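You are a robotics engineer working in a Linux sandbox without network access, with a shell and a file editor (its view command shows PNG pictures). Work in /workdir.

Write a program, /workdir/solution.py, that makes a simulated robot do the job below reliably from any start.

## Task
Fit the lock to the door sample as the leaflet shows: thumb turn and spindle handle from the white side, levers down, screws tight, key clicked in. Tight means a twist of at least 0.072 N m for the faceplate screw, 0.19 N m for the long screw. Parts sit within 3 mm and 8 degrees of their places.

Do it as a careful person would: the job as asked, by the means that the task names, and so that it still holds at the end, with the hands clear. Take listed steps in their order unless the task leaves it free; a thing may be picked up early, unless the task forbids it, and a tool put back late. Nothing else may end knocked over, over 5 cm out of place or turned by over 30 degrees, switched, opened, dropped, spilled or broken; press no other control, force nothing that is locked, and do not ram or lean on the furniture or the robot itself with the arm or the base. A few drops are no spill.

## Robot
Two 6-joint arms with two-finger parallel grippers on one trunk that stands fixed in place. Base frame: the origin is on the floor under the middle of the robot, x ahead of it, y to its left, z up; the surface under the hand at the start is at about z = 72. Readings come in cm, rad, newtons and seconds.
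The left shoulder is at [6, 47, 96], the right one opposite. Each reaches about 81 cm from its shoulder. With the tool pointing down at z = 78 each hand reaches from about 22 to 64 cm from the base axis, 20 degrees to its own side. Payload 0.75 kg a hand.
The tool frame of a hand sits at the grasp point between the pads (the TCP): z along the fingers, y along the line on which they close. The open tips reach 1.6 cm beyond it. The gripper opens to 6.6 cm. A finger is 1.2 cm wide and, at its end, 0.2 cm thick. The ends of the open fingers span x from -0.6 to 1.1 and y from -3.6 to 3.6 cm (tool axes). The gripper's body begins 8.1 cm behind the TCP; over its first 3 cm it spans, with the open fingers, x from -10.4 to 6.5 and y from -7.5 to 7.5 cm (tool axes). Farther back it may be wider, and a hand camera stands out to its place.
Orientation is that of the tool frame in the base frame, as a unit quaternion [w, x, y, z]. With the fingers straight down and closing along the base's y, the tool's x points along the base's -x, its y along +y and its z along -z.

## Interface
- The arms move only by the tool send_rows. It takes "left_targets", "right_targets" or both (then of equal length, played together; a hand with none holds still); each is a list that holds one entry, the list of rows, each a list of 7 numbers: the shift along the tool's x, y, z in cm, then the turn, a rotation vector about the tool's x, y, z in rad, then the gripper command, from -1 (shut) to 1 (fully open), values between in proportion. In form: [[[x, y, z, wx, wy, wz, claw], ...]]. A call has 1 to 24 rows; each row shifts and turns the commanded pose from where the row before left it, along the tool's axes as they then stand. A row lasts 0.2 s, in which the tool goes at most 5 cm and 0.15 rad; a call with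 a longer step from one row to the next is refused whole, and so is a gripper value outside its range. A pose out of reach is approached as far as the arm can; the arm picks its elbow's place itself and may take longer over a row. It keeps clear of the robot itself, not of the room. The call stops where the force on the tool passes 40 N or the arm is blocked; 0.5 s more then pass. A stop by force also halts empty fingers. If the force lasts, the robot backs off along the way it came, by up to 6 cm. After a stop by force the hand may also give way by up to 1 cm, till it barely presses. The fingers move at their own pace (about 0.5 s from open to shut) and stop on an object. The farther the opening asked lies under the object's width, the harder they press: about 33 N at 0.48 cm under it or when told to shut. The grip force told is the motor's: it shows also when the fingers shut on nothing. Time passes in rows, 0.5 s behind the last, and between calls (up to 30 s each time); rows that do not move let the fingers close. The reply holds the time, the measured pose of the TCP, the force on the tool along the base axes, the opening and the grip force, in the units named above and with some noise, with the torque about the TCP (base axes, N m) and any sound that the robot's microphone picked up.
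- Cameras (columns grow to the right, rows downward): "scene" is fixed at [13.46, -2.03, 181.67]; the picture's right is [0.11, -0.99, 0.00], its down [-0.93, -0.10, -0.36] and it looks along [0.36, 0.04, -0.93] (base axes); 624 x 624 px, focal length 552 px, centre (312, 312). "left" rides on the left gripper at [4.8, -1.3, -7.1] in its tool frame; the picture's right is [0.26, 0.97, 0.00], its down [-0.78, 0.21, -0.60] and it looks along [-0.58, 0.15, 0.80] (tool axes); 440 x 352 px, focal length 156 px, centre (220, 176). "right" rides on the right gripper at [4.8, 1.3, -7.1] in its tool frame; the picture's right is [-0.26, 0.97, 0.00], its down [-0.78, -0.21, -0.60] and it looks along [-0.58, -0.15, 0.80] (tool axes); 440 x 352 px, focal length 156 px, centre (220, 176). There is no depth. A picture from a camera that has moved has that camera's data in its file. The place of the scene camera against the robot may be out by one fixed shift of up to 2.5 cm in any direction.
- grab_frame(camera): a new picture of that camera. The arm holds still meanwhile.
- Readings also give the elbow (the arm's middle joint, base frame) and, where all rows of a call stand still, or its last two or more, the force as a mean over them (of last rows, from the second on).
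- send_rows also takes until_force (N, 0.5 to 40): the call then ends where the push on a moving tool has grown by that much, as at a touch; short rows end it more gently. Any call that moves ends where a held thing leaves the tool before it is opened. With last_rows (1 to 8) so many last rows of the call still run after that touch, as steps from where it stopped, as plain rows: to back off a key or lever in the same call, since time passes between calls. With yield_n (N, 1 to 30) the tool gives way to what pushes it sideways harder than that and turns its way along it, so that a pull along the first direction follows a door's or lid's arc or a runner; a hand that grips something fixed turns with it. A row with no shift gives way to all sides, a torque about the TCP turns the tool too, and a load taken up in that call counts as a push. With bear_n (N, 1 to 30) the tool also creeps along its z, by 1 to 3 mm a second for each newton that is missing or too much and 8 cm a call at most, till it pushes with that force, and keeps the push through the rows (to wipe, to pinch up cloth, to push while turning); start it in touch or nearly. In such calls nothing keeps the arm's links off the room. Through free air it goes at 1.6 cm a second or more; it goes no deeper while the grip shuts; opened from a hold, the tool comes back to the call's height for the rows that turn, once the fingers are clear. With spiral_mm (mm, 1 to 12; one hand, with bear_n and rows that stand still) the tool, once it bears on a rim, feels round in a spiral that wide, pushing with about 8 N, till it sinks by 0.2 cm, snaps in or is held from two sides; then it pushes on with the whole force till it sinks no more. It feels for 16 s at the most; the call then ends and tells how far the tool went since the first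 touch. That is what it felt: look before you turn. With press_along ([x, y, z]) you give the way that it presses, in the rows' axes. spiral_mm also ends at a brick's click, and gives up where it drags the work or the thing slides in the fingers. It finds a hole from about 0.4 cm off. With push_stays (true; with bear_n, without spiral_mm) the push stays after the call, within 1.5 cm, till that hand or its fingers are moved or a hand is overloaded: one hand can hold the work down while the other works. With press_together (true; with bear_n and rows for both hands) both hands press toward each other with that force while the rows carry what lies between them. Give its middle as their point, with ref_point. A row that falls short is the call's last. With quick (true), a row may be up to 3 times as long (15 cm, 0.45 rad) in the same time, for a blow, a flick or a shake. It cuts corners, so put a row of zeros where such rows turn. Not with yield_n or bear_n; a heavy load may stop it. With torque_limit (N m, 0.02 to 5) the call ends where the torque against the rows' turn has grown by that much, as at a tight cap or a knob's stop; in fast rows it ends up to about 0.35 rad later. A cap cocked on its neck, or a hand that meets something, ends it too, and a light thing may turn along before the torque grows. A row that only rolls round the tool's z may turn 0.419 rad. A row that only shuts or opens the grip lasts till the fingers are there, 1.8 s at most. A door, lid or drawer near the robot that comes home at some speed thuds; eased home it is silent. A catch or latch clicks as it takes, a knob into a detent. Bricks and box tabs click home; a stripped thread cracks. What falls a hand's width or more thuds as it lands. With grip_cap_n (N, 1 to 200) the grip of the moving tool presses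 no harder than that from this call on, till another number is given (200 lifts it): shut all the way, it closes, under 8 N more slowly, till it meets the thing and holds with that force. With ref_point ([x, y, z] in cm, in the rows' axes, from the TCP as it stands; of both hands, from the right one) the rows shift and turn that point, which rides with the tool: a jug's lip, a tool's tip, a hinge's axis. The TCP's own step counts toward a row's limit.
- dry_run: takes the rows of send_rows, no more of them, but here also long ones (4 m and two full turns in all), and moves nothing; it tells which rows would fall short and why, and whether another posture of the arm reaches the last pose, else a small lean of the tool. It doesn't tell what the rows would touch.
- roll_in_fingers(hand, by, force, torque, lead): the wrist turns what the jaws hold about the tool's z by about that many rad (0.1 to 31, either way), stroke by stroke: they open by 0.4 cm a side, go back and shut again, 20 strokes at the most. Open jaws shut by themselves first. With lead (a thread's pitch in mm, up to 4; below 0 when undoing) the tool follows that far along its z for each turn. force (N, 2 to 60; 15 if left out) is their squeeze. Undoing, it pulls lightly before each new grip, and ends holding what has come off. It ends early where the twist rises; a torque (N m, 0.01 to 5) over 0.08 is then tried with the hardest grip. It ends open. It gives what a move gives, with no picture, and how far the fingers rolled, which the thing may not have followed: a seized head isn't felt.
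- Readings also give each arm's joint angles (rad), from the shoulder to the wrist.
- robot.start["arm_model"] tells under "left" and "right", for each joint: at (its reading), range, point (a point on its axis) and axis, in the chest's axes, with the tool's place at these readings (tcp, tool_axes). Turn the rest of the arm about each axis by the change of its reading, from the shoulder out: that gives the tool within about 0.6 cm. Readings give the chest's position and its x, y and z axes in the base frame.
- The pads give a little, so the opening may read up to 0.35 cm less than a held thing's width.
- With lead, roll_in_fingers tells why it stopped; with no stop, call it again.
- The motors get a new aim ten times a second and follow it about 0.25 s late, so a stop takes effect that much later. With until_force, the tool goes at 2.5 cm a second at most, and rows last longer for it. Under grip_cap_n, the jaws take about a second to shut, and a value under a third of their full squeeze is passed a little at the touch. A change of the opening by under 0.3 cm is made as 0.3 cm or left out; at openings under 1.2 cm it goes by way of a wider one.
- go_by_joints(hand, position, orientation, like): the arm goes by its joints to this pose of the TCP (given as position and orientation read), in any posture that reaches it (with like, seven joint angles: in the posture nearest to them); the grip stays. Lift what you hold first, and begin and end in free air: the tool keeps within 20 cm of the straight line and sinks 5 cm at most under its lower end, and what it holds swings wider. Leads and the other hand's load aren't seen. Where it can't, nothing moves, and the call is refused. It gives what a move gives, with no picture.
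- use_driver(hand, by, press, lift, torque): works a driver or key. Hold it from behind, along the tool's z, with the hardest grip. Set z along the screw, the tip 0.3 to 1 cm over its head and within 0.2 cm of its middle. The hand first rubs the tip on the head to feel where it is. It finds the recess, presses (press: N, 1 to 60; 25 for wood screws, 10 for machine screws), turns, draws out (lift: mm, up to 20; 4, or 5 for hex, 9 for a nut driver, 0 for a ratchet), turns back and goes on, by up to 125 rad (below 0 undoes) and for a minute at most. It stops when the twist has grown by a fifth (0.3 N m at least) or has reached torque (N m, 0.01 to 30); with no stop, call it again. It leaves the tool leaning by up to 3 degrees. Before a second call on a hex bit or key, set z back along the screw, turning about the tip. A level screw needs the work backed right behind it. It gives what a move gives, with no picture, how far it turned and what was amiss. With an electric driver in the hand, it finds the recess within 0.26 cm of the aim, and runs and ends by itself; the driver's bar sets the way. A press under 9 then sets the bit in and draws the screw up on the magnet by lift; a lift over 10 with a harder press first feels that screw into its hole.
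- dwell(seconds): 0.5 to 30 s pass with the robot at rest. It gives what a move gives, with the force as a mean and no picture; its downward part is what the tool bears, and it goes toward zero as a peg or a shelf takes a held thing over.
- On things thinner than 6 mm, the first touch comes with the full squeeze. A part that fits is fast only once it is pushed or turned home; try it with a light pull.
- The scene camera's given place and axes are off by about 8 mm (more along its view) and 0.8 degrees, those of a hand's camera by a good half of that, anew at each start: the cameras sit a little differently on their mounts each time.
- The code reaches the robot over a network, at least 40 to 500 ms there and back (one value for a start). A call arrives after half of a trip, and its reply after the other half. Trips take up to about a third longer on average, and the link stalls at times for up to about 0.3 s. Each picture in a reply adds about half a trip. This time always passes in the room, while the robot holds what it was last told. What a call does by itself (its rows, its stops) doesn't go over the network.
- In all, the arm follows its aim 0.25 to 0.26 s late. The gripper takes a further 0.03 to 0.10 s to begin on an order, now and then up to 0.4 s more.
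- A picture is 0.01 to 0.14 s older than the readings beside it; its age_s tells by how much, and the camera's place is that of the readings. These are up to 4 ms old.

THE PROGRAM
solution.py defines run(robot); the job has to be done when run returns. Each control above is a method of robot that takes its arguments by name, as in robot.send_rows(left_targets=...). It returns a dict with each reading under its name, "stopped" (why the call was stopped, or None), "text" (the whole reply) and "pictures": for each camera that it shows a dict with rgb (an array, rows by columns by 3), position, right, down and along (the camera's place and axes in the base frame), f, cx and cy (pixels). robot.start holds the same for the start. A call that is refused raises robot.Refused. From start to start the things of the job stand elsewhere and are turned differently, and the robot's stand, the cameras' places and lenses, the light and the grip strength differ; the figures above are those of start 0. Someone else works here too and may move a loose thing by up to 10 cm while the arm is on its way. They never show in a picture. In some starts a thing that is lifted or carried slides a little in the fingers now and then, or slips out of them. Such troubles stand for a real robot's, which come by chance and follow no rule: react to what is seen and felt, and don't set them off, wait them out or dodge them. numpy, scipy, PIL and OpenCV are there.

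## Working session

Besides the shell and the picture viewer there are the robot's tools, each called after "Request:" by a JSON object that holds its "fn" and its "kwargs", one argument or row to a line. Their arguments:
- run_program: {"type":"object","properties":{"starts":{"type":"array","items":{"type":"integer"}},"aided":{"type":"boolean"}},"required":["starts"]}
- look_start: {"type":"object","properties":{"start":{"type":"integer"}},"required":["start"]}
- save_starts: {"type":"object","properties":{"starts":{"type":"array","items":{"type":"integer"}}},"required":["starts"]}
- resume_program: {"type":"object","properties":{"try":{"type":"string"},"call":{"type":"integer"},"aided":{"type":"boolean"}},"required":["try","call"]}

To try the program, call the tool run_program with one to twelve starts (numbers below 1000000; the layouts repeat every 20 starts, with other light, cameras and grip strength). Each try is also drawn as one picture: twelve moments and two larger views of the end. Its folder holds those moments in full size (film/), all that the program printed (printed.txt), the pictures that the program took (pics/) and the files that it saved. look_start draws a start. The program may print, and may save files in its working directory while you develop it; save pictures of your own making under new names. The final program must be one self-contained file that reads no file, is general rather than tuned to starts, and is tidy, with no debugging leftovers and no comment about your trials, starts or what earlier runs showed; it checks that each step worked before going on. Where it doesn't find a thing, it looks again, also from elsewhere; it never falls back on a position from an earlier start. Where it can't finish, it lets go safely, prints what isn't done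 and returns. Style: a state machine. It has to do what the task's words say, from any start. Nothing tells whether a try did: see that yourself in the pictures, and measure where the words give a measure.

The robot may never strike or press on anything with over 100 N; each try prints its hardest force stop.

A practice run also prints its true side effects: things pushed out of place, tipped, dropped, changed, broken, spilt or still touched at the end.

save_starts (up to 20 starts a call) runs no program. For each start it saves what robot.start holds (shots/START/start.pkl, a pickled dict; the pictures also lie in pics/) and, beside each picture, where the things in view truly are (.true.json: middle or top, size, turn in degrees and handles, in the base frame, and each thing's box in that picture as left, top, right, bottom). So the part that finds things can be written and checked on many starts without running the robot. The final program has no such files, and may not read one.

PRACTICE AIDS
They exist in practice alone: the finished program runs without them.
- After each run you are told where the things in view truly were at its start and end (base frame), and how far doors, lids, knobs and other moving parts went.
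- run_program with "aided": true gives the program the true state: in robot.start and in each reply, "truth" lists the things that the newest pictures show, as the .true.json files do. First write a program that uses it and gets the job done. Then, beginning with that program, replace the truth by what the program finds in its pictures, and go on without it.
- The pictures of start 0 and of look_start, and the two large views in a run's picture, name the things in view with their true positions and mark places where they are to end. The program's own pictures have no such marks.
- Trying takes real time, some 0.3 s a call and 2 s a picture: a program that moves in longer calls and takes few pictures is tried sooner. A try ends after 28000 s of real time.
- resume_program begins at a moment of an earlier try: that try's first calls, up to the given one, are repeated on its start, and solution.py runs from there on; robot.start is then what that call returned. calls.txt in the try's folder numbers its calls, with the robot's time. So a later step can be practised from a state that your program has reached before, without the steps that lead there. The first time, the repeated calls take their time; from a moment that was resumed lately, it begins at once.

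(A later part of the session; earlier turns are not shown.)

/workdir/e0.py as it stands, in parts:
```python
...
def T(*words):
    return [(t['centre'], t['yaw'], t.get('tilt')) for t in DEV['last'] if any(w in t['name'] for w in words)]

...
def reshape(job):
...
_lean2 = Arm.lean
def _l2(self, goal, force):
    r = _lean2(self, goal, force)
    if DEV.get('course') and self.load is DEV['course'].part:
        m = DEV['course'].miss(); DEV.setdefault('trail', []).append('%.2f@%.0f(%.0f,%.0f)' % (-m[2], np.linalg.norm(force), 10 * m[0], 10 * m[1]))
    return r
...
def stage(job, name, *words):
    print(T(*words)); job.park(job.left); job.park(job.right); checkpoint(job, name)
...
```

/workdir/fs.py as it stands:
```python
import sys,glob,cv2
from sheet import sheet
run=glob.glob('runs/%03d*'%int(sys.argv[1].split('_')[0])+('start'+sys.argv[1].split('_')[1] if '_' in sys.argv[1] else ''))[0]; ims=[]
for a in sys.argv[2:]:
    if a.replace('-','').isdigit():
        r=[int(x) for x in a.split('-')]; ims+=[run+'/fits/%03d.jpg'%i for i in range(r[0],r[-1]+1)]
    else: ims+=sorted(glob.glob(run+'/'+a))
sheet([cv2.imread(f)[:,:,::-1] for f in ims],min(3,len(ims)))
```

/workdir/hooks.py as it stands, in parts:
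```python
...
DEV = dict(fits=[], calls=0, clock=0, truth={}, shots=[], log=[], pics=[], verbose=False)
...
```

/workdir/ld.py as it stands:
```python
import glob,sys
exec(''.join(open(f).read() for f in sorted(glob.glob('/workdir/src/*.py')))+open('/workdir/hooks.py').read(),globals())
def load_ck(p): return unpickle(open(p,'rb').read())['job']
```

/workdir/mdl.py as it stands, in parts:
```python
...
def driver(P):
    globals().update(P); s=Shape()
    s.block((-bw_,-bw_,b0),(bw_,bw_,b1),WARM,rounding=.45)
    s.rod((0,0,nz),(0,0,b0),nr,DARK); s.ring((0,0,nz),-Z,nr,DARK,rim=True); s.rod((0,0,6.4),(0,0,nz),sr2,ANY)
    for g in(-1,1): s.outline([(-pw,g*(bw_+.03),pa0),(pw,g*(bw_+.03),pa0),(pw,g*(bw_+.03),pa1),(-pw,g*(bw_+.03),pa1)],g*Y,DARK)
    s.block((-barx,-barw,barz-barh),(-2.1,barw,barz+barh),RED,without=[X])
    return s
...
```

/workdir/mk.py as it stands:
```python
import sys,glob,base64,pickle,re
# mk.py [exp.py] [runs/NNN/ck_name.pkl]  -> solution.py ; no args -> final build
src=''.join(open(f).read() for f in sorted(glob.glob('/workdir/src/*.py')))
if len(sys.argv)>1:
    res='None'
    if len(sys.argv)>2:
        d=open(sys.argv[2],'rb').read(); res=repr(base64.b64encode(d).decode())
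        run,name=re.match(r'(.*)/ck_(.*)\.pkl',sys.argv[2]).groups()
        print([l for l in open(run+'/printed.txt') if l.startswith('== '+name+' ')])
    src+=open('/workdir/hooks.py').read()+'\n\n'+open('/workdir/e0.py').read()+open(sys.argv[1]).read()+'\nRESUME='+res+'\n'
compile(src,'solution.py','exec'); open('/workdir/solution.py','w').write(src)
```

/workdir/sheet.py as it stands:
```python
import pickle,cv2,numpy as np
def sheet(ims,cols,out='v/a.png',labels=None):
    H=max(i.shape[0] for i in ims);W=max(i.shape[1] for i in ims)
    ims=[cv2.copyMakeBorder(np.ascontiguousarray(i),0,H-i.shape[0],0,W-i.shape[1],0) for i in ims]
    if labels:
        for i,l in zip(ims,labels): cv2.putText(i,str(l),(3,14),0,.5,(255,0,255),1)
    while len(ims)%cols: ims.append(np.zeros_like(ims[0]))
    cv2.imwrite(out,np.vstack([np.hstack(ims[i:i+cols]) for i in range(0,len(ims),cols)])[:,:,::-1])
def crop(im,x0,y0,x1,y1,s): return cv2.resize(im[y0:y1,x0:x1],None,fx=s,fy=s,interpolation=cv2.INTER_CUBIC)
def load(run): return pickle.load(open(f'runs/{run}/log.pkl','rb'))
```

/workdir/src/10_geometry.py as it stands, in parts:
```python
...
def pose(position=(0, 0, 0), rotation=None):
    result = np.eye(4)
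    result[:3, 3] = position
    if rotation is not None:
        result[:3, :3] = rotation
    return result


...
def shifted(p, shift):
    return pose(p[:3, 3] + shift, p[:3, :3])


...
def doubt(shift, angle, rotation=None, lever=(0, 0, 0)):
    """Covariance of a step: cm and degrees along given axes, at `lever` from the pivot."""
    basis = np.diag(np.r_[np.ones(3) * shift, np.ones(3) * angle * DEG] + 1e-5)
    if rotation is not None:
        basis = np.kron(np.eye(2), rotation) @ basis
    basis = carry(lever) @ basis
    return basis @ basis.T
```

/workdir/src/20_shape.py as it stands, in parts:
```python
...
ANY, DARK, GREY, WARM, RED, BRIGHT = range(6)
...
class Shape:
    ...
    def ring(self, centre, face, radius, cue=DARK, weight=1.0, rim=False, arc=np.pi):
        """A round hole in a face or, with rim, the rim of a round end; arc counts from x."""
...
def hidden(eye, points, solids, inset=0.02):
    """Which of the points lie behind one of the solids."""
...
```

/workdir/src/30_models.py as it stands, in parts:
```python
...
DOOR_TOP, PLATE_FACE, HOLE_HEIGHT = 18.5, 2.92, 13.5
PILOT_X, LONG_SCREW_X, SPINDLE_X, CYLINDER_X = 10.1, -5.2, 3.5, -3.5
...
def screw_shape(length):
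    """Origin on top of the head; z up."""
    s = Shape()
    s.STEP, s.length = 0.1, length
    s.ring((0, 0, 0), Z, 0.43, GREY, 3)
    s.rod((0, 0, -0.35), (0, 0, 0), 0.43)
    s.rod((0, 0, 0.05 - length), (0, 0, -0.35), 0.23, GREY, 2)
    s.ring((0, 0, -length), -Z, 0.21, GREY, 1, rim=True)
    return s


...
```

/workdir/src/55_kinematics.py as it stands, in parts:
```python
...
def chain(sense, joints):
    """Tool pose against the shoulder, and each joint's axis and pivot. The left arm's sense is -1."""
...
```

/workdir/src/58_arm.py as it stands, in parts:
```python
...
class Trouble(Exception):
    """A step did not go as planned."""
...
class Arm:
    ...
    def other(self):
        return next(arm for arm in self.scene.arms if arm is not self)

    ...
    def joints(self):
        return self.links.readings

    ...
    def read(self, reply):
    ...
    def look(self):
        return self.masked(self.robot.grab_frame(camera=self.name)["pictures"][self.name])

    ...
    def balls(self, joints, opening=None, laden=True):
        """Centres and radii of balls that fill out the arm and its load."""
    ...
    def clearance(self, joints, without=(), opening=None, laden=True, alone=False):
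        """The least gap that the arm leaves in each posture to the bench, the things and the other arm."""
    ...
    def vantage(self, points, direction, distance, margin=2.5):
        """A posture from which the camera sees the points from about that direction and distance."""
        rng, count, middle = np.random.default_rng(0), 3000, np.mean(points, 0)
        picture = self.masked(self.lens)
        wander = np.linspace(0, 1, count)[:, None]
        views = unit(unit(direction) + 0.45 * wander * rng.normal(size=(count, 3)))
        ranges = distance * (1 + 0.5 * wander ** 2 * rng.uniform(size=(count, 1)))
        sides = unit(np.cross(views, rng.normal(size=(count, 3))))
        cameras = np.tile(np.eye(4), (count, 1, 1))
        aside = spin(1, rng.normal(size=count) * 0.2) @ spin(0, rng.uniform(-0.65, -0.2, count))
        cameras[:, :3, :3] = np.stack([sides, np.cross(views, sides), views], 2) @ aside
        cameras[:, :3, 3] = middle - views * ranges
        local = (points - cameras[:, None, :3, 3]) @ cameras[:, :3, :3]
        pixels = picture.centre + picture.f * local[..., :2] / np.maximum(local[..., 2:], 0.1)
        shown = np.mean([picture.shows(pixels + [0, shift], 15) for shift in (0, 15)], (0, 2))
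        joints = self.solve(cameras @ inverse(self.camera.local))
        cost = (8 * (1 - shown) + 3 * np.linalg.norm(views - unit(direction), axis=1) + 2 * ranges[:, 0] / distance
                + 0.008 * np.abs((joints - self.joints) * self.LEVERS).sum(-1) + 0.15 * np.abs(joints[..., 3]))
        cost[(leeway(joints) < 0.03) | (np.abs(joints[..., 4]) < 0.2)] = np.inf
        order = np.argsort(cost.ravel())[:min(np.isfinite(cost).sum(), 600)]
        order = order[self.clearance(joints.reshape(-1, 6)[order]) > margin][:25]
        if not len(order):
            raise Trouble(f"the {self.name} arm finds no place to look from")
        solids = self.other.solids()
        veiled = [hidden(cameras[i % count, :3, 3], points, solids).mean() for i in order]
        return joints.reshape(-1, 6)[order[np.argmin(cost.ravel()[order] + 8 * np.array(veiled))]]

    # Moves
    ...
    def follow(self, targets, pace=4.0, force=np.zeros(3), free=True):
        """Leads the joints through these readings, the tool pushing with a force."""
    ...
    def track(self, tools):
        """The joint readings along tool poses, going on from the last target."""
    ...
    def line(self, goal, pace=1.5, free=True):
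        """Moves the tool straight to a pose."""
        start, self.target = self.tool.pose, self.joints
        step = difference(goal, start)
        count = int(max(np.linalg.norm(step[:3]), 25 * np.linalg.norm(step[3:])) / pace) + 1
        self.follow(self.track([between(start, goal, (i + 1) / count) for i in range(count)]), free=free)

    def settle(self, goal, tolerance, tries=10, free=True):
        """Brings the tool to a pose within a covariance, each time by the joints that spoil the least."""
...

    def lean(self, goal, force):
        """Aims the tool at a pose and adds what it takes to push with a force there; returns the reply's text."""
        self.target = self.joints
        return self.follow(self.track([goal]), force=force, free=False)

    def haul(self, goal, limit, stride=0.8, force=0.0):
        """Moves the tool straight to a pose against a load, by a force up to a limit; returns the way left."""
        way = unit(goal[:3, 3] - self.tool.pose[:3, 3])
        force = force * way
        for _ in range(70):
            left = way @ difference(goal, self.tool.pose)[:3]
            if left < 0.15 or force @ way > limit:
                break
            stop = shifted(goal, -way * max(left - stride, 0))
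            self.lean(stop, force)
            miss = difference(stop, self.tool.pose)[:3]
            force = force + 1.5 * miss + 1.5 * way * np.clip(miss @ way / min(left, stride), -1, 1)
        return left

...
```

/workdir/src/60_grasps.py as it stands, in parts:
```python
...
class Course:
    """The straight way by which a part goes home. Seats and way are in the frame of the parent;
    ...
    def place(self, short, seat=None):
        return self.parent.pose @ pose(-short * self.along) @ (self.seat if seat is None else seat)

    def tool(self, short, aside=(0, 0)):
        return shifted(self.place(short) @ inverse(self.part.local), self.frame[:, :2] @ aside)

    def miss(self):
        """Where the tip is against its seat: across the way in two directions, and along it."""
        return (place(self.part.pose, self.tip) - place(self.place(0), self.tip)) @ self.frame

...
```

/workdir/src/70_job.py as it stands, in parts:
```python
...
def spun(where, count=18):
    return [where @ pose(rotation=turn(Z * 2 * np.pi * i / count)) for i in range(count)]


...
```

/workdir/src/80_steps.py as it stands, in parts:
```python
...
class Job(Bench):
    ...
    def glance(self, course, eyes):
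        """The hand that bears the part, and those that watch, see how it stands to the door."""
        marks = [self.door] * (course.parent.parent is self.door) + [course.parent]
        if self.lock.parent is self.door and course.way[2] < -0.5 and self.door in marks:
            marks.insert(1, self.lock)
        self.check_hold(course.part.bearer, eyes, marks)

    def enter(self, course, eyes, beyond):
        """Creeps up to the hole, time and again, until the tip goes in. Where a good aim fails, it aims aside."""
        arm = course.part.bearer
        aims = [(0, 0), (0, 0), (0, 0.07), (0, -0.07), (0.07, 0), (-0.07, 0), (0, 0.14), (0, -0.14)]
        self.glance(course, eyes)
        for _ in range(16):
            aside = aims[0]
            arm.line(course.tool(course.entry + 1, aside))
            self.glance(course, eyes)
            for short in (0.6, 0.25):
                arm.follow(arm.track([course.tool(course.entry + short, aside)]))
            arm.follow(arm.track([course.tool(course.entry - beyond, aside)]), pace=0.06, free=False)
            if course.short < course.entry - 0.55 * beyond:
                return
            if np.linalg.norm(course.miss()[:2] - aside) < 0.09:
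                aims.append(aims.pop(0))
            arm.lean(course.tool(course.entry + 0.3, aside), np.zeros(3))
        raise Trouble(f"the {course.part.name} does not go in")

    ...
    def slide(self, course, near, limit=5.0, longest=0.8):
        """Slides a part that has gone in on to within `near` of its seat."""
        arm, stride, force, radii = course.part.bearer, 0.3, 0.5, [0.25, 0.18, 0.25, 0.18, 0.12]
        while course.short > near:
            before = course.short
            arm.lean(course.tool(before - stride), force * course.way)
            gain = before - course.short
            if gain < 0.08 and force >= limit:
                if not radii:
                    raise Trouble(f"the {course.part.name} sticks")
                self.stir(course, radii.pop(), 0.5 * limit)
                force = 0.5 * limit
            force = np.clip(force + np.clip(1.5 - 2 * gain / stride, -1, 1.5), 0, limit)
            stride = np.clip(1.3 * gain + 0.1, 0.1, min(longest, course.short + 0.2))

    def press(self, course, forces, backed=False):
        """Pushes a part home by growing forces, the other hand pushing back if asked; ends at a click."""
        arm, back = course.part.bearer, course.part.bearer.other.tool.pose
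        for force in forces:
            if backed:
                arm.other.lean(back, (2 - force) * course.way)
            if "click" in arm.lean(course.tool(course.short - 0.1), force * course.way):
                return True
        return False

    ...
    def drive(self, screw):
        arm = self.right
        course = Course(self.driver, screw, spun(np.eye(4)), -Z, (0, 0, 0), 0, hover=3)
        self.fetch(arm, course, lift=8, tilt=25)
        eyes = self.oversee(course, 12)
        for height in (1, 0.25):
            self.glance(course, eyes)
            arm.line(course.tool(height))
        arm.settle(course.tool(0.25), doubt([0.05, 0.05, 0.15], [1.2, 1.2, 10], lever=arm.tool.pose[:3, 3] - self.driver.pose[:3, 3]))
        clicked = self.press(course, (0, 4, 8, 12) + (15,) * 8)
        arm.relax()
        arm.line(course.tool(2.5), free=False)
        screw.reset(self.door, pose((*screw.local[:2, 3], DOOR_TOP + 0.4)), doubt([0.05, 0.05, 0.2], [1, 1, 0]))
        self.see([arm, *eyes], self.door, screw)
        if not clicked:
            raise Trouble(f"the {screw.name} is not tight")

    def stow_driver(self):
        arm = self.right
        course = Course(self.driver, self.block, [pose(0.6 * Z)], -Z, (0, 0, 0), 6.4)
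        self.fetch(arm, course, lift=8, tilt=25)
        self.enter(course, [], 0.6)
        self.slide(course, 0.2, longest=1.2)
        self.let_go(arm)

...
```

View /workdir/start0/pics/000_scene.png

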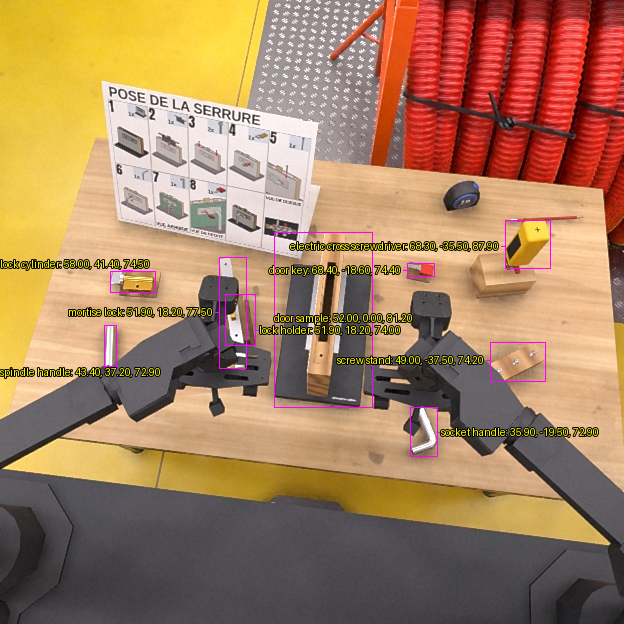

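```bash
cd /workdir && cat runs/054_start13/printed.txt | cut -c1-260; echo; cat runs/032_start*/printed.txt | cut -c1-220 | tail -40; cat dev.py | head -80; cat lay.py | head -20
```

```text
 took r near screw w0.80 -14/30d q[ 0.6  0.6  2.3  1.  -0.9 -0.3]
 TROUBLE c101 the left arm finds no place to look from
== blind101  call 101  t=204.7  cpu 7
 enter [-0.02  0.   -0.14] [ 0.01 -0.01  0.34] -17/30d
 haul left 0.02
[([42.9, -4.8, 90.2], -109.0, 0), ([47.0, -38.0, 76.8], -104.0, 0)]
 took r far screw w0.80 76/30d q[-0.2  0.7  2.  -1.8 -1.1  0.5]
 enter [-0.04  0.03 -0.19] [-0.06 -0.03  0.55] 50/29d
 haul left -0.14
[([63.1, -4.4, 90.2], -129.0, 0)]
[]
== screws  call 145  t=285.2  cpu 18
 took r driver w4.34 28/10u q[0.  0.7 1.8 2.6 0.9 0.3]
  fit42 c162 rl near screw 0.39/65 [0.04 0.01 -0.04 | -0.1 -0.0 -0.0] chi 1.0 UNSEEN
  fit50 c165 rl near screw 0.44/61 [0.00 0.01 -0.06 | -0.1 -0.2 -0.0] chi 0.5 UNSEEN
 press 0.16@0(-1,-1) 0.14@4(-4,-2) 0.03@8(-3,-3) -0.15@12(0,3) -0.33@15(1,3) -0.34@15(-3,2) -0.34@15(-2,2) -0.34@15(-2,2) -0.34@15(-2,2) -0.34@15(-2,2) -0.34@15(-3,2) -0.34@15(-3,2)
  fit56 c192 rl near screw 0.40/60 [-0.01 0.00 -0.09 | 0.0 0.1 0.0] chi 0.5 UNSEEN
 TROUBLE c192 the near screw is not tight
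Traceback (most recent call last):
  File "solution.py", line 1916, in run
  File "solution.py", line 2016, in develop
  File "solution.py", line 1769, in drive
<run_path>.Trouble: the near screw is not tight
cpu 37

  fit0 c135 r driver sup 0.65 ext 219 [0.22 -0.17 -0.03 | -0.2 -0.3 0.1] chi 1.6
  fit1 c135 r block sup 0.57 ext 17 [-0.21 -0.14 -0.01 | -0.0 0.0 0.3] chi 0.7
[ 0.17  0.28  0.95 -0.91  0.05 -0.96  0.27 -0.26  0.98 -0.   -0.17 13.81] [-0.02  0.67  1.89  2.47  0.9   0.37]
  fit2 c138 r driver sup 0.71 ext 194 [-0.03 -0.07 0.18 | 0.0 -0.4 1.2] chi 3.7
  fit3 c140 r driver sup 0.73 ext 208 [0.04 0.01 -0.00 | 0.1 -0.1 0.1] chi 0.8
  fit4 c144 r driver sup 0.65 ext 200 [0.22 0.13 -0.14 | -0.4 0.2 5.6] chi 4.8
[0.66 0.33 1.66 1.73 0.82 1.19]
== driverover  call 147  t=256.1  cpu 2
  fit5 c148 l door sup 0.80 ext 170 [0.06 0.04 0.01 | -0.2 -0.0 -0.1] chi 1.6
  fit6 c148 l lock sup 0.94 ext 111 [-0.01 -0.03 -0.04 | 0.2 0.0 0.1] chi 1.5
  fit7 c148 l screw sup 0.69 ext 46 [0.01 0.01 -0.00 | 0.0 1.2 -0.0] chi 0.7
  fit8 c148 l driver sup 0.74 ext 74 [-0.26 -0.20 -0.00 | -0.3 0.1 0.2] chi 2.7
True 4 [-0.07 0.05 0.05 | -0.2 -0.1 0.0]
  fit9 c153 l door sup 0.80 ext 170 [0.01 -0.03 0.02 | -0.1 0.0 -0.1] chi 1.4
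  fit10 c153 l lock sup 0.96 ext 111 [-0.00 -0.01 -0.00 | 0.1 0.0 0.1] chi 0.8
  fit11 c153 l screw sup 0.72 ext 46 [0.00 -0.00 0.01 | -0.6 0.2 -0.0] chi 0.5
  fit12 c153 l driver sup 0.77 ext 86 [-0.00 0.02 -0.00 | 0.1 -0.0 0.0] chi 0.3
True 5 [0.02 0.01 -0.05 | -0.0 -0.1 0.0]
== driveron  call 158  t=267.1  cpu 4
0 [-0.07 0.09 0.03 | 0.4 0.0 -0.0] [-0.3  0.8  2.3] [-0.03 -0.09 -0.12] [([41.9, 0.0, 90.2], -29.0, 0)] [[[41.9, 0.0, 91.2], -11.5]] 268.4
0 [-0.06 0.07 0.03 | 0.4 -0.0 -0.0] [ 4.1  4.8 -3.8] [ 0.19 -0.04 -0.04] [([41.9, 0.0, 90.2], -29.0, 0)] [[[41.9, 0.0, 91.2], -11.5]] 269.7
4 [-0.03 -0.04 -0.12 | 0.0 -0.3 0.0] [-5.7 -3.7  3.4] [ 0.2  -0.06 -0.09] [([41.9, 0.0, 90.2], -94.0, 0)] [[[41.9, 0.0, 91.1], -77.9]] 271.2
8 [-0.02 -0.07 -0.20 | -0.1 -0.4 0.0] [-3.5 -1.6  9.6] [-0.02 -0.03 -0.14] [([41.9, 0.0, 90.1], -108.0, 0)] [[[41.9, 0.0, 91.0], -452.2]] 272.3
12 [0.03 -0.24 -0.42 | -0.6 -0.7 0.0] [-4.1 -1.5 12.4] [ 0.25 -0.01 -0.19] [([41.9, 0.0, 89.9], 14.0, 0)] [[[41.9, 0.0, 90.8], -1411.0]] 273.6
15 [0.03 -0.29 -0.65 | -0.8 -1.1 0.0] [-3.  -1.7 15.6] [0.31 0.06 0.  ] [([41.9, 0.0, 89.7], -79.0, 0)] [[[41.9, 0.0, 90.6], -2233.0]] 274.8
  [171] heard: click
15 [0.19 -0.33 -0.72 | -1.1 -1.8 0.1] [-4.4 -2.3 16.2] [ 0.34 -0.11 -0.18] [([41.9, 0.0, 89.7], -148.0, 0)] [[[41.9, 0.0, 90.6], -2311.2]] 276.4
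15 [0.17 -0.35 -0.74 | -0.9 -1.4 0.0] [-3.2 -2.  18.1] [ 0.23 -0.13 -0.15] [([41.9, 0.0, 89.7], -149.0, 0)] [[[41.9, 0.0, 90.6], -2311.2]] 277.5
15 [0.21 -0.33 -0.74 | -0.7 -1.2 0.0] [-4.8 -2.2 16.8] [ 0.26 -0.04 -0.21] [([41.9, 0.0, 89.7], -148.0, 0)] [[[41.9, 0.0, 90.6], -2311.2]] 278.6
15 [0.24 -0.31 -0.76 | -0.9 -1.3 0.0] [-3.3 -2.1 16.3] [ 0.4  -0.1  -0.31] [([41.9, 0.0, 89.7], -148.0, 0)] [[[41.9, 0.0, 90.6], -2311.2]] 279.5
15 [0.25 -0.31 -0.75 | -0.6 -1.5 0.0] [-3.9 -2.7 17.8] [ 0.23 -0.16 -0.2 ] [([41.9, 0.0, 89.7], -147.0, 0)] [[[41.9, 0.0, 90.6], -2311.2]] 280.4
cpu 4
import glob,pickle,time,sys,os
for f in sorted(glob.glob('/workdir/src/[1-5]*.py')): exec(compile(open(f).read(),f,'exec'))
np.set_printoptions(precision=3, suppress=True, linewidth=170)
from sheet import *
def campose(p):
    R=np.column_stack([p['right'],p['down'],p['along']]); u,_,vt=np.linalg.svd(R); return pose(p['position'],u@vt)
def overlay(pic,items,s=3,box=None,pad=12):
    S=[Sighting(pic,sh,T) for sh,T in items]
    px=np.vstack([x.pixels for x in S]+[np.zeros((0,2))])
    H,W=pic.free.shape
    if box is None: box=(0,0,W,H) if len(px)==0 else (max(0,int(px[:,0].min())-pad),max(0,int(px[:,1].min())-pad),min(W,int(px[:,0].max())+pad),min(H,int(px[:,1].max())+pad))
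    if s>20: s=s/max(box[2]-box[0],box[3]-box[1])
    im=crop(pic.rgb.astype(np.uint8),*box,s)
    for x in S:
        if len(x.pixels)==0: continue
        o,c=x.measure(2)
        for (u,v),oo,cc in zip(x.pixels,o,c):
            cv2.circle(im,(int(((u-box[0]+.5)*s-.5)*8),int(((v-box[1]+.5)*s-.5)*8)),8,(0,255,0) if abs(oo)<.8 and cc>.4 else (255,0,255),-1,cv2.LINE_AA,3)
    return im
def bundle(build,P,names,obs,iters=6,sig=.15,poses=True):
    """obs: list of dict(pic,pose,cov,[args]); fits params and poses"""
    P=dict(P); P0=dict(P)
    for it in range(iters):
        n=len(names); A=np.eye(n)/sig**2; b=np.array([(P0[k]-P[k])/sig**2 for k in names]); keep=[]; cache={}
        reach=[4,3,3,2][min(it,3)]
        for o in obs:
            a=o.get('args',())
            if a not in cache: cache[a]=(build(P,*a),[build({**P,k:P[k]+1e-4},*a) for k in names])
            sh,alt=cache[a]; T=o['pose']; S=Sighting(o['pic'],sh,T,o.get('solids',()))
            if len(S.index)<10: continue
            off,cl=S.measure(reach); eye=place(inverse(T),o['pic'].eye); base=sh.edges_from(eye)[0]
            Jp=np.zeros((len(off),n))
            for k,s2 in enumerate(alt):
                r=s2.edges_from(eye)[0]
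                if len(r)==len(base): Jp[:,k]=(S.across[:,:3]*((r[S.index,:3]-base[S.index,:3])@T[:3,:3].T)).sum(1)/1e-4
            w=S.weights*cl/(1+(off/(.3*reach))**2)
            pr=np.linalg.inv(o['cov']); H=S.across.T@(S.across*w[:,None])+pr; B=S.across.T@(Jp*w[:,None]); g=S.across.T@(w*off)+pr@difference(o.get('guess',T),T)
            A+=Jp.T@(Jp*w[:,None])-B.T@np.linalg.solve(H,B); b+=Jp.T@(w*off)-B.T@np.linalg.solve(H,g); keep.append((o,H,B,g))
            o['support']=np.average(cl*np.exp(-.5*(off/.8)**2),weights=S.weights)
        d=np.linalg.solve(A,b)
        for k,x in zip(names,d): P[k]+=x
        for o,H,B,g in keep: o['pose']=nudged(o['pose'],np.linalg.solve(H,g-B@d))
    sd=np.sqrt(np.diag(np.linalg.inv(A)))
    print(' '.join('%s=%.3f(%.3f)'%(k,P[k],s) for k,s in zip(names,sd)))
    print('support',np.array([o.get('support',0) for o in obs]).round(2))
    return P

def fitpics(run,name=None,ns=None):
    out=[]
    for d in pickle.load(open(glob.glob('runs/%03d*'%run if isinstance(run,int) else 'runs/'+run)[0]+'/fits.pkl','rb')):
        if (name and d['name']!=name) or (ns is not None and d['n'] not in ns): continue
        if d['rgb'].ndim<3: d['rgb']=cv2.imdecode(d['rgb'],1)
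        p=Picture(dict(rgb=d['rgb'],f=d.get('f',156),cx=220,cy=176),d['camera']); p.free=np.unpackbits(d['free']).reshape(352,440).astype(bool)
        out.append({**d,'pic':p})
    return out

def fit_shape(picture,shape,guess,cov,solids=()):
    f=Fitting([picture],[solids],shape,guess,cov).best(); f.pose=f.poses[0]; return f
import json,glob,numpy as np
LAY=[]
for s in range(20):
    T={}
    for f in glob.glob('/workdir/shots/%d/pics/*.true.json'%s):
        d=json.load(open(f)); d=d['things'] if isinstance(d,dict) and 'things' in d else d
        for t in d: T[t['name']]=t
    LAY.append(T)
if __name__=='__main__':
    for s,T in enumerate(LAY):
        def f(n,o=90):
            t=T.get(n); return '%3.0f %3.0f %4.0f'%(t['centre'][0],t['centre'][1],(t['yaw']+o+180)%360-180) if t else ' '*12
        print('%2d'%s,' | '.join([f('door sample')[:7],f('mortise lock'),f('lock cylinder'),f('cylinder rest')[7:],f('spindle handle',0),f('socket handle',0),f('door key'),f('screw stand'),f('electric cross screwdriver'),f('leaflet')]))
```

```bash
cd /workdir && python3 - <<'EOF'
exec(open('ld.py').read())
job=load_ck('runs/054_start13/ck_blind101.pkl')
s=job.screws[0]; x=-PILOT_X; proud=.9; length=2.4
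course = Course(s, job.door, spun(pose((x, 0, DOOR_TOP + proud + 0.2))), -Z, -length * Z, length - proud - 0.2, hover=2)
eye=job.left
cl=eye.clearance
def c2(j,*a,**k):
    r=cl(j,*a,**k); r2=cl(j,alone=True); print(len(j),np.percentile(r,[50,90,100]),np.percentile(r2,[10,50,90,100])); return r
eye.clearance=c2
hole = place(course.place(course.entry), course.tip); print(hole)
try: print(eye.vantage(hole+np.outer((-2,0,0,2),X),(0.45, 0.7 * eye.sense, -0.5),11))
except Exception as e: print(e)
print(job.right.tool.pose, job.right.balls(job.right.joints)[0][-30:])
print([ (f.name,f.known,f.pose[:3,3]) for f in job.scene.frames if isinstance(f,Thing)])
EOF
grep -m3 -o '"name": "electric[^}]*}[^}]*}' shots/13/pics/*scene*.true.json | head; python3 -c "
import json;d=json.load(open('/workdir/shots/13/pics/000_scene.true.json'));d=d['things'] if isinstance(d,dict) and 'things' in d else d
for t in d: print(t)" | cut -c1-700
```

```text
[43.01 -4.79 90.5 ]
600 [-2.62 -0.89  0.47] [-0.42  0.76  1.83  2.83]
the left arm finds no place to look from
[[-0.47  0.33  0.82 42.04]
 [ 0.2   0.94 -0.26 -4.49]
 [-0.86  0.04 -0.51 95.19]
 [ 0.    0.    0.    1.  ]] [[ 33.17  -8.03 101.81]
 [ 34.15  -5.19 101.92]
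 [ 35.14  -2.36 102.03]
 [ 36.12   0.47 102.14]
 [ 37.11   3.3  102.25]
 [ 32.13  -7.59  99.91]
 [ 33.12  -4.76 100.03]
 [ 34.1   -1.93 100.14]
 [ 35.08   0.9  100.25]
 [ 36.07   3.74 100.36]
 [ 31.09  -7.16  98.02]
 [ 32.08  -4.32  98.14]
 [ 33.06  -1.49  98.25]
 [ 34.05   1.34  98.36]
 [ 35.03   4.17  98.47]
 [ 32.49  -2.44  95.08]
 [ 33.28  -0.18  95.17]
 [ 37.08  -4.52 107.45]
 [ 37.87  -2.26 107.53]
 [ 33.29  -1.85 105.26]
 [ 30.58  -0.79 102.33]
 [ 26.49   0.53 104.88]
 [ 14.89 -25.29 115.53]
 [ 17.05 -20.07 113.5 ]
 [ 19.21 -14.86 111.47]
 [ 21.37  -9.64 109.44]
 [ 23.53  -4.42 107.41]
 [ 25.69   0.79 105.38]
 [ 42.71  -4.71  92.14]
 [ 42.5   -4.68  94.54]]
[('door sample', True, array([53.12, -4.59, 72.01])), ('lock', True, array([53.11, -4.59, 90.51])), ('cylinder', True, array([58.54, 36.95, 74.5 ])), ('key', True, array([ 70.19, -19.65,  74.4 ])), ('driver', True, array([ 64.8, -35.8,  72.6])), ('near screw', True, array([42.92, -4.79, 94.54])), ('far screw', True, array([ 47.11, -38.06,  77.95])), ('long screw', True, array([ 46.15, -41.95,  78.25])), ('spindle handle', True, array([34.44, 33.08, 72.9 ])), ('socket handle', True, array([ 48.81, -18.14,  72.9 ])), ('screw stand', True, array([ 47.11, -38.06,  76.5 ])), ('tool block', True, array([ 64.8, -35.8,  72. ])), ('holder', True, array([55.03, 16.94, 72.  ])), ('rest', True, array([58.54, 36.95, 72.  ])), ('rest', True, array([ 70.19, -19.65,  72.  ])), ('fingers', False, array([42.04, -4.49, 95.19]))]
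"name": "electric cross screwdriver", "centre": [64.8, -35.8, 87.9], "size": [4.2, 4.2, 13.4], "yaw": -71.0, "tilt": 0, "foot_top_z": [81.2, 94.6], "box": [582, 348, 624, 414]}, {"name": "lock holder", "centre": [55.0, 16.9, 74.0], "size": [6.0, 10.0, 4.0], "yaw": -77.0, "tilt": 0, "foot_top_z": [72.0, 76.0]}
{'name': 'mortise lock', 'centre': [55.0, 16.9, 77.5], 'size': [2.2, 23.0, 9.5], 'yaw': -77.0, 'tilt': 0, 'foot_top_z': [72.8, 82.3], 'box': [293, 240, 342, 301]}
{'name': 'lock cylinder', 'centre': [58.9, 38.3, 74.5], 'size': [2.5, 4.0, 9.0], 'yaw': 167.0, 'tilt': 90, 'foot_top_z': [73.2, 75.8], 'box': [277, 196, 295, 227]}
{'name': 'spindle handle', 'centre': [39.2, 31.4, 72.9], 'size': [11.8, 1.9, 13.2], 'yaw': -8.0, 'tilt': 90, 'foot_top_z': [72.0, 73.9], 'box': [197, 246, 247, 306]}
{'name': 'socket handle', 'centre': [52.8, -22.2, 72.9], 'size': [11.8, 1.9, 5.6], 'yaw': -16.0, 'tilt': 90, 'foot_top_z': [72.0, 73.9], 'box': [429, 407, 504, 438]}
{'name': 'door key', 'centre': [70.2, -19.8, 74.4], 'size': [0.8, 2.5, 5.5], 'yaw': -86.0, 'tilt': 90, 'foot_top_z': [74.0, 74.8], 'box': [509, 340, 539, 363]}
{'name': 'faceplate screw', 'centre': [48.0, -34.1, 76.8], 'size': [0.9, 0.9, 2.4], 'yaw': -104.0, 'tilt': 0, 'foot_top_z': [75.6, 78.0], 'box': [504, 468, 511, 477]}
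{'name': 'faceplate screw', 'centre': [47.0, -38.0, 76.8], 'size': [0.9, 0.9, 2.4], 'yaw': -104.0, 'tilt': 0, 'foot_top_z': [75.6, 78.0], 'box': [519, 491, 527, 499]}
{'name': 'long screw', 'centre': [46.1, -41.9, 75.4], 'size': [0.9, 0.9, 5.8], 'yaw': -104.0, 'tilt': 0, 'foot_top_z': [72.5, 78.3], 'box': [535, 514, 544, 523]}
{'name': 'door sample', 'centre': [57.0, -5.0, 81.2], 'size': [17.0, 29.0, 18.5], 'yaw': -90.0, 'tilt': 0, 'foot_top_z': [72.0, 90.5], 'box': [328, 238, 500, 399]}
{'name': 'screw stand', 'centre': [47.0, -38.0, 74.2], 'size': [12.0, 4.0, 4.5], 'yaw': -104.0, 'tilt': 0, 'foot_top_z': [72.0, 76.5], 'box': [482, 459, 556, 548]}
{'name': 'electric cross screwdriver', 'centre': [64.8, -35.8, 87.9], 'size': [4.2, 4.2, 13.4], 'yaw': -71.0, 'tilt': 0, 'foot_top_z': [81.2, 94.6], 'box': [582, 348, 624, 414]}
{'name': 'lock holder', 'centre': [55.0, 16.9, 74.0], 'size': [6.0, 10.0, 4.0], 'yaw': -77.0, 'tilt': 0, 'foot_top_z': [72.0, 76.0]}
```

```bash
cd /workdir && python3 - <<'EOF'
import re
def sub(f,a,b,n=1):
    s=open(f).read(); assert s.count(a)>=1,(f,a); open(f,'w').write(s.replace(a,b) if n==0 else s.replace(a,b,n))
f='src/58_arm.py'
sub(f,"ranges = distance * (1 + 0.5 * wander ** 2 * rng.uniform(size=(count, 1)))","ranges = distance * (1 + wander * rng.uniform(size=(count, 1)))")
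sub(f,"""        order = np.argsort(cost.ravel())[:min(np.isfinite(cost).sum(), 600)]
        order = order[self.clearance(joints.reshape(-1, 6)[order]) > margin][:25]
        if not len(order):
            raise Trouble(f"the {self.name} arm finds no place to look from")
        solids = self.other.solids()
        veiled = [hidden(cameras[i % count, :3, 3], points, solids).mean() for i in order]
        return joints.reshape(-1, 6)[order[np.argmin(cost.ravel()[order] + 8 * np.array(veiled))]]
""","""        cost, joints, free = cost.ravel(), joints.reshape(-1, 6), []
        order = np.argsort(cost)[:np.isfinite(cost).sum()]
        while len(order) and len(free) < 25:
            free += list(order[:200][self.clearance(joints[order[:200]]) > margin][:25])
            order = order[200:]
        if not free:
            raise Trouble(f"the {self.name} arm finds no place to look from")
        solids = self.other.solids()
        return joints[min(free, key=lambda i: cost[i] + 8 * hidden(cameras[i % count, :3, 3], points, solids).mean())]
""")
sub(f,'''    def lean(self, goal, force):
        """Aims the tool at a pose and adds what it takes to push with a force there; returns the reply's text."""
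        self.target = self.joints
        return self.follow(self.track([goal]), force=force, free=False)
''','''    def lean(self, goal, way, force=np.zeros(3)):
        """Aims the tool at a pose that it nears along a way, to push with a force there; returns the reply's text."""
        self.target = self.track([shifted(goal, -0.1 * way)])[0]
        return self.follow(self.track([goal]), force=force, free=False)
''')
sub(f,"self.lean(stop, force)","self.lean(stop, way, force)")
f='src/80_steps.py'
sub(f,'''    def enter(self, course, eyes, beyond):
        """Creeps up to the hole, time and again, until the tip goes in. Where a good aim fails, it aims aside."""
        arm = course.part.bearer
        aims = [(0, 0), (0, 0), (0, 0.07), (0, -0.07), (0.07, 0), (-0.07, 0), (0, 0.14), (0, -0.14)]
        self.glance(course, eyes)
        for _ in range(16):
            aside = aims[0]
            arm.line(course.tool(course.entry + 1, aside))
            self.glance(course, eyes)
            for short in (0.6, 0.25):
                arm.follow(arm.track([course.tool(course.entry + short, aside)]))
            arm.follow(arm.track([course.tool(course.entry - beyond, aside)]), pace=0.06, free=False)
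            if course.short < course.entry - 0.55 * beyond:
                return
            if np.linalg.norm(course.miss()[:2] - aside) < 0.09:
                aims.append(aims.pop(0))
            arm.lean(course.tool(course.entry + 0.3, aside), np.zeros(3))
''','''    def creep(self, course, eyes, beyond, aside=(0, 0)):
        """Takes aim from 1 cm off and goes on slowly, one way, as if the tip went in by so much."""
        arm = course.part.bearer
        if course.short < course.entry + 0.3:
            arm.lean(course.tool(course.entry + 0.3, aside), -course.way)
        arm.line(course.tool(course.entry + 1, aside))
        self.glance(course, eyes)
        for short in (0.6, 0.25):
            arm.follow(arm.track([course.tool(course.entry + short, aside)]))
        arm.follow(arm.track([course.tool(course.entry - beyond, aside)]), pace=0.06, free=False)

    def enter(self, course, eyes, beyond):
        """Creeps up to the hole, time and again, until the tip goes in. Where a good aim fails, it aims aside."""
        aims = [(0, 0), (0, 0), (0, 0.07), (0, -0.07), (0.07, 0), (-0.07, 0), (0, 0.14), (0, -0.14)]
        self.glance(course, eyes)
        for _ in range(16):
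            self.creep(course, eyes, beyond, aims[0])
            if course.short < course.entry - 0.55 * beyond:
                return
            if np.linalg.norm(course.miss()[:2] - aims[0]) < 0.09:
                aims.append(aims.pop(0))
''')
sub(f,"arm.lean(course.tool(before - stride), force * course.way)","arm.lean(course.tool(before - stride), course.way, force * course.way)")
sub(f,"arm.other.lean(back, (2 - force) * course.way)","arm.other.lean(back, -course.way, (2 - force) * course.way)")
sub(f,"arm.lean(course.tool(course.short - 0.1), force * course.way)","arm.lean(course.tool(course.short - 0.1), course.way, force * course.way)")
sub(f,'''        for height in (1, 0.25):
            self.glance(course, eyes)
            arm.line(course.tool(height))
        arm.settle(course.tool(0.25), doubt([0.05, 0.05, 0.15], [1.2, 1.2, 10], lever=arm.tool.pose[:3, 3] - self.driver.pose[:3, 3]))
        clicked = self.press(course, (0, 4, 8, 12) + (15,) * 8)
''','''        self.glance(course, eyes)
        for _ in range(6):
            self.creep(course, eyes, 0.5)
            if np.linalg.norm(course.miss()[:2]) < 0.12:
                break
        clicked = self.press(course, (2, 4, 7, 10, 13) + (15,) * 6)
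''')
sub('src/30_models.py',"s.ring((0, 0, 0), Z, 0.43, GREY, 3)","s.ring((0, 0, 0), Z, 0.43, ANY, 3)")
sub('src/30_models.py',"0.23, GREY, 2)","0.23, ANY, 2)")
sub('src/30_models.py',"-Z, 0.21, GREY, 1, rim=True)","-Z, 0.21, ANY, 1, rim=True)")
sub('e0.py',"""def _l2(self, goal, force):
    r = _lean2(self, goal, force)""","""def _l2(self, goal, way, force=np.zeros(3)):
    r = _lean2(self, goal, way, force)
    if DEV.get('each'): DEV['each'](self)""")
EOF
cat > e1.py <<'EOF'
def develop(job):
    DEV["fitlog"] = False
    def each(arm):
        job.left.look(); d=[t for t in DEV['last'] if 'electric' in t['name']]
        print('   ',arm.force, T('faceplate')[:1], [{k:v for k,v in t.items() if k not in('name','size','box','foot_top_z')} for t in d])
    DEV['each']=each
    for s in job.screws[:2]: job.drive(s); print(T('faceplate')); DEV['each']=None
    job.stow_driver(); stage(job, 'driven', 'electric')
EOF
python3 - <<'EOF'
exec(open('/workdir/ld.py').read())
job=load_ck('/workdir/runs/054_start13/ck_blind101.pkl')
hole=np.array([43.01,-4.79,90.5]); eye=job.left
t=time.time(); q=eye.vantage(hole+np.outer((-2,0,0,2),X),(0.45, 0.7 * eye.sense, -0.5),11); print(q,time.time()-t, (eye.base.pose@chain(-1,q)[0]@eye.camera.local)[:3,3]-hole)
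EOF
python3 mk.py e1.py runs/054_start13/ck_screws.pkl
```

```text
[ 0.67  0.61  1.64  1.71  0.64 -0.52] 0.5147511959075928 [-4.15 11.42  3.69]
['== screws  call 145  t=285.2  cpu 18\n']
```

Request:
{"fn": "resume_program", "kwargs": {
  "try": "054_start13",
  "call": 145,
  "aided": true
}}

```text
start 13: the program ran to its end; ended at 368 s after 57 calls; force stops 0; side effects: wj lock tools power is still touched; picture: runs/055_start13/film.png
truly, at the start (base frame, cm): mortise lock middle [55.0, 16.9, 77.5], turned -77.0 degrees; lock cylinder middle [58.9, 38.3, 74.5], turned 167.0 degrees; spindle handle middle [39.2, 31.4, 72.9], turned -8.0 degrees; socket handle middle [52.8, -22.2, 72.9], turned -16.0 degrees; door key middle [70.2, -19.8, 74.4], turned -86.0 degrees; faceplate screw middle [48.0, -34.1, 76.8], turned -104.0 degrees; faceplate screw middle [47.0, -38.0, 76.8], turned -104.0 degrees; long screw middle [46.1, -41.9, 75.4], turned -104.0 degrees; door sample middle [57.0, -5.0, 81.2], turned -90.0 degrees; screw stand middle [47.0, -38.0, 74.2], turned -104.0 degrees; electric cross screwdriver middle [64.8, -35.8, 87.9], turned -71.0 degrees; lock holder middle [55.0, 16.9, 74.0], turned -77.0 degrees
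truly, at the end (base frame, cm): mortise lock middle [53.0, -4.7, 87.7], turned -89.0 degrees; lock cylinder middle [58.9, 38.3, 74.5], turned 167.0 degrees; spindle handle middle [39.2, 31.4, 72.9], turned -8.0 degrees; door key middle [70.2, -19.8, 74.4], turned -86.0 degrees; faceplate screw middle [42.9, -4.8, 89.7], turned -133.0 degrees; long screw middle [46.1, -41.9, 75.4], turned -104.0 degrees; electric cross screwdriver middle [42.9, -4.6, 109.4], turned 20.0 degrees; way bar (green end pushed in: it drives in; red: o middle [43.4, -5.7, 104.5], slid to 0.5 (shut -0.5, open 0.5); electric cross screwdriver shaft middle [43.5, -6.0, 99.2], turned to -8257.6 degrees (shut 0.0, open 360.0); door sample middle [53.0, -4.6, 81.2], turned -89.0 degrees; lock holder middle [55.0, 16.9, 74.0], turned -76.0 degrees; key rest middle [70.2, -20.0, 73.0], turned -86.0 degrees; screw stand middle [47.0, -38.0, 74.2], turned -104.0 degrees
truly, parts that move: way bar (green end pushed in: it drives in; red: o slides from -5 (shut) to 5 (open) mm: 5 at the start, 5 to 5 on the way, 5 at the end; electric cross screwdriver shaft turns from 0 (shut) to 360 (open) degrees: -0 at the start, -8257.6 to -0 on the way, -8257.6 at the end
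.9, -4.8, 89.8], 149.0, 0)] [{'centre': [43.2, -5.1, 106.3], 'yaw': 11.0, 'tilt': 2}, {'centre': [42.9, -5.1, 95.9], 'moves': 'turns', 'axis': [0.03, 0.0, 1.0], 'pivot': [42.7, -5.1, 91.0], 'now': -1700.9, 'shut_open': [0.0, 360.0]}]
    [ 0.4  0.1 14.3] [([42.9, -4.8, 89.7], -133.0, 0)] [{'centre': [43.2, -5.3, 105.8], 'yaw': 13.0, 'tilt': 0}, {'centre': [43.3, -5.3, 95.4], 'moves': 'turns', 'axis': [-0.01, 0.01, 1.0], 'pivot': [43.3, -5.4, 90.5], 'now': -2529.7, 'shut_open': [0.0, 360.0]}]
    [-2.1  0.6 21.5] [([42.9, -4.8, 89.7], -133.0, 0)] [{'centre': [42.5, -4.6, 105.8], 'yaw': 14.0, 'tilt': 2}, {'centre': [42.4, -5.1, 95.4], 'moves': 'turns', 'axis': [0.01, 0.04, 1.0], 'pivot': [42.3, -5.3, 90.5], 'now': -3596.7, 'shut_open': [0.0, 360.0]}]
    [-1.4  1.7 21.7] [([42.9, -4.8, 89.7], -133.0, 0)] [{'centre': [42.4, -4.6, 105.8], 'yaw': 15.0, 'tilt': 1}, {'centre': [42.3, -4.5, 95.4], 'moves': 'turns', 'axis': [0.02, -0.01, 1.0], 'pivot': [42.2, -4.5, 90.5], 'now': -4503.5, 'shut_open': [0.0, 360.0]}]
    [ 1.5  0.  18.6] [([42.9, -4.8, 89.7], -133.0, 0)] [{'centre': [43.4, -5.5, 105.7], 'yaw': 16.0, 'tilt': 6}, {'centre': [43.5, -4.5, 95.4], 'moves': 'turns', 'axis': [-0.01, -0.1, 1.0], 'pivot': [43.5, -4.0, 90.5], 'now': -5428.0, 'shut_open': [0.0, 360.0]}]
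    [ 3.8  0.1 19.6] [([42.9, -4.8, 89.7], -133.0, 0)] [{'centre': [43.8, -5.8, 105.7], 'yaw': 16.0, 'tilt': 6}, {'centre': [44.2, -4.8, 95.4], 'moves': 'turns', 'axis': [-0.04, -0.1, 0.99], 'pivot': [44.4, -4.3, 90.5], 'now': -6334.9, 'shut_open': [0.0, 360.0]}]
    [ 4.1  0.5 20.7] [([42.9, -4.8, 89.7], -133.0, 0)] [{'centre': [43.7, -5.7, 105.7], 'yaw': 18.0, 'tilt': 5}, {'centre': [44.5, -5.4, 95.4], 'moves': 'turns', 'axis': [-0.08, -0.03, 1.0], 'pivot': [44.9, -5.3, 90.5], 'now': -7242.2, 'shut_open': [0.0, 360.0]}]
    [ 1.2  2.2 19.6] [([42.9, -4.8, 89.7], -133.0, 0)] [{'centre': [42.7, -4.7, 105.6], 'yaw': 21.0, 'tilt': 9}, {'centre': [43.7, -6.1, 95.4], 'moves': 'turns', 'axis': [-0.09, 0.13, 0.99], 'pivot': [44.2, -6.7, 90.5], 'now': -8168.5, 'shut_open': [0.0, 360.0]}]
 press 0.13@2(-2,0) 0.07@4(-3,-4) -0.06@7(0,3) -0.20@10(4,3) -0.82@13(5,7) -0.84@15(-6,3) -0.82@15(-5,-0) -0.89@15(11,6) -0.90@15(17,9) -0.95@15(18,9) -1.19@15(6,3)
 TROUBLE c202 the near screw is not tight
Traceback (most recent call last):
  File "solution.py", line 1923, in run
  File "solution.py", line 2026, in develop
  File "solution.py", line 1776, in drive
<run_path>.Trouble: the near screw is not tight
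cpu 21
```

```bash
cd /workdir && cut -c1-330 runs/055_start13/printed.txt | head -12; python3 fs.py 55 2-13
```

```text
 took r driver w4.36 28/10u q[0.  0.7 1.8 2.5 0.9 0.3]
 enter [ 0.1  -0.05 -0.33] [ 0.13 -0.06 -0.13] 108/11u
    [ 5.2  2.9 -6.7] [([42.9, -4.8, 90.2], -108.0, 0)] [{'centre': [43.1, -4.9, 106.7], 'yaw': 10.0, 'tilt': 1}, {'centre': [43.2, -5.1, 96.3], 'moves': 'turns', 'axis': [-0.01, 0.02, 1.0], 'pivot': [43.3, -5.1, 91.4], 'now': -122.1, 'shut_open': [0.0, 360.0]}]
 enter [ 0.    0.02 -0.16] [ 0.01 -0.05 -0.13] 108/11u
    [-4.2 -2.8  3.9] [([42.9, -4.8, 90.2], -154.0, 0)] [{'centre': [43.1, -4.9, 106.7], 'yaw': 10.0, 'tilt': 1}, {'centre': [43.0, -5.1, 96.3], 'moves': 'turns', 'axis': [0.01, 0.02, 1.0], 'pivot': [43.0, -5.2, 91.4], 'now': -170.9, 'shut_open': [0.0, 360.0]}]
    [4.  4.4 5.9] [([42.9, -4.8, 90.1], 3.0, 0)] [{'centre': [42.7, -4.6, 106.6], 'yaw': 11.0, 'tilt': 1}, {'centre': [42.9, -4.5, 96.2], 'moves': 'turns', 'axis': [-0.01, -0.01, 1.0], 'pivot': [42.9, -4.4, 91.3], 'now': -383.8, 'shut_open': [0.0, 360.0]}]
    [-2.5 -0.9  9.3] [([42.9, -4.8, 90.0], 114.0, 0)] [{'centre': [43.0, -4.8, 106.4], 'yaw': 11.0, 'tilt': 1}, {'centre': [42.7, -4.9, 96.1], 'moves': 'turns', 'axis': [0.02, 0.01, 1.0], 'pivot': [42.6, -5.0, 91.1], 'now': -1003.0, 'shut_open': [0.0, 360.0]}]
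    [ 4.1 -0.2 15.2] [([42.9, -4.8, 89.8], 149.0, 0)] [{'centre': [43.2, -5.1, 106.3], 'yaw': 11.0, 'tilt': 2}, {'centre': [42.9, -5.1, 95.9], 'moves': 'turns', 'axis': [0.03, 0.0, 1.0], 'pivot': [42.7, -5.1, 91.0], 'now': -1700.9, 'shut_open': [0.0, 360.0]}]
    [ 0.4  0.1 14.3] [([42.9, -4.8, 89.7], -133.0, 0)] [{'centre': [43.2, -5.3, 105.8], 'yaw': 13.0, 'tilt': 0}, {'centre': [43.3, -5.3, 95.4], 'moves': 'turns', 'axis': [-0.01, 0.01, 1.0], 'pivot': [43.3, -5.4, 90.5], 'now': -2529.7, 'shut_open': [0.0, 360.0]}]
    [-2.1  0.6 21.5] [([42.9, -4.8, 89.7], -133.0, 0)] [{'centre': [42.5, -4.6, 105.8], 'yaw': 14.0, 'tilt': 2}, {'centre': [42.4, -5.1, 95.4], 'moves': 'turns', 'axis': [0.01, 0.04, 1.0], 'pivot': [42.3, -5.3, 90.5], 'now': -3596.7, 'shut_open': [0.0, 360.0]}]
    [-1.4  1.7 21.7] [([42.9, -4.8, 89.7], -133.0, 0)] [{'centre': [42.4, -4.6, 105.8], 'yaw': 15.0, 'tilt': 1}, {'centre': [42.3, -4.5, 95.4], 'moves': 'turns', 'axis': [0.02, -0.01, 1.0], 'pivot': [42.2, -4.5, 90.5], 'now': -4503.5, 'shut_open': [0.0, 360.0]}]
    [ 1.5  0.  18.6] [([42.9, -4.8, 89.7], -133.0, 0)] [{'centre': [43.4, -5.5, 105.7], 'yaw': 16.0, 'tilt': 6}, {'centre': [43.5, -4.5, 95.4], 'moves': 'turns', 'axis': [-0.01, -0.1, 1.0], 'pivot': [43.5, -4.0, 90.5], 'now': -5428.0, 'shut_open': [0.0, 360.0]}]
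```

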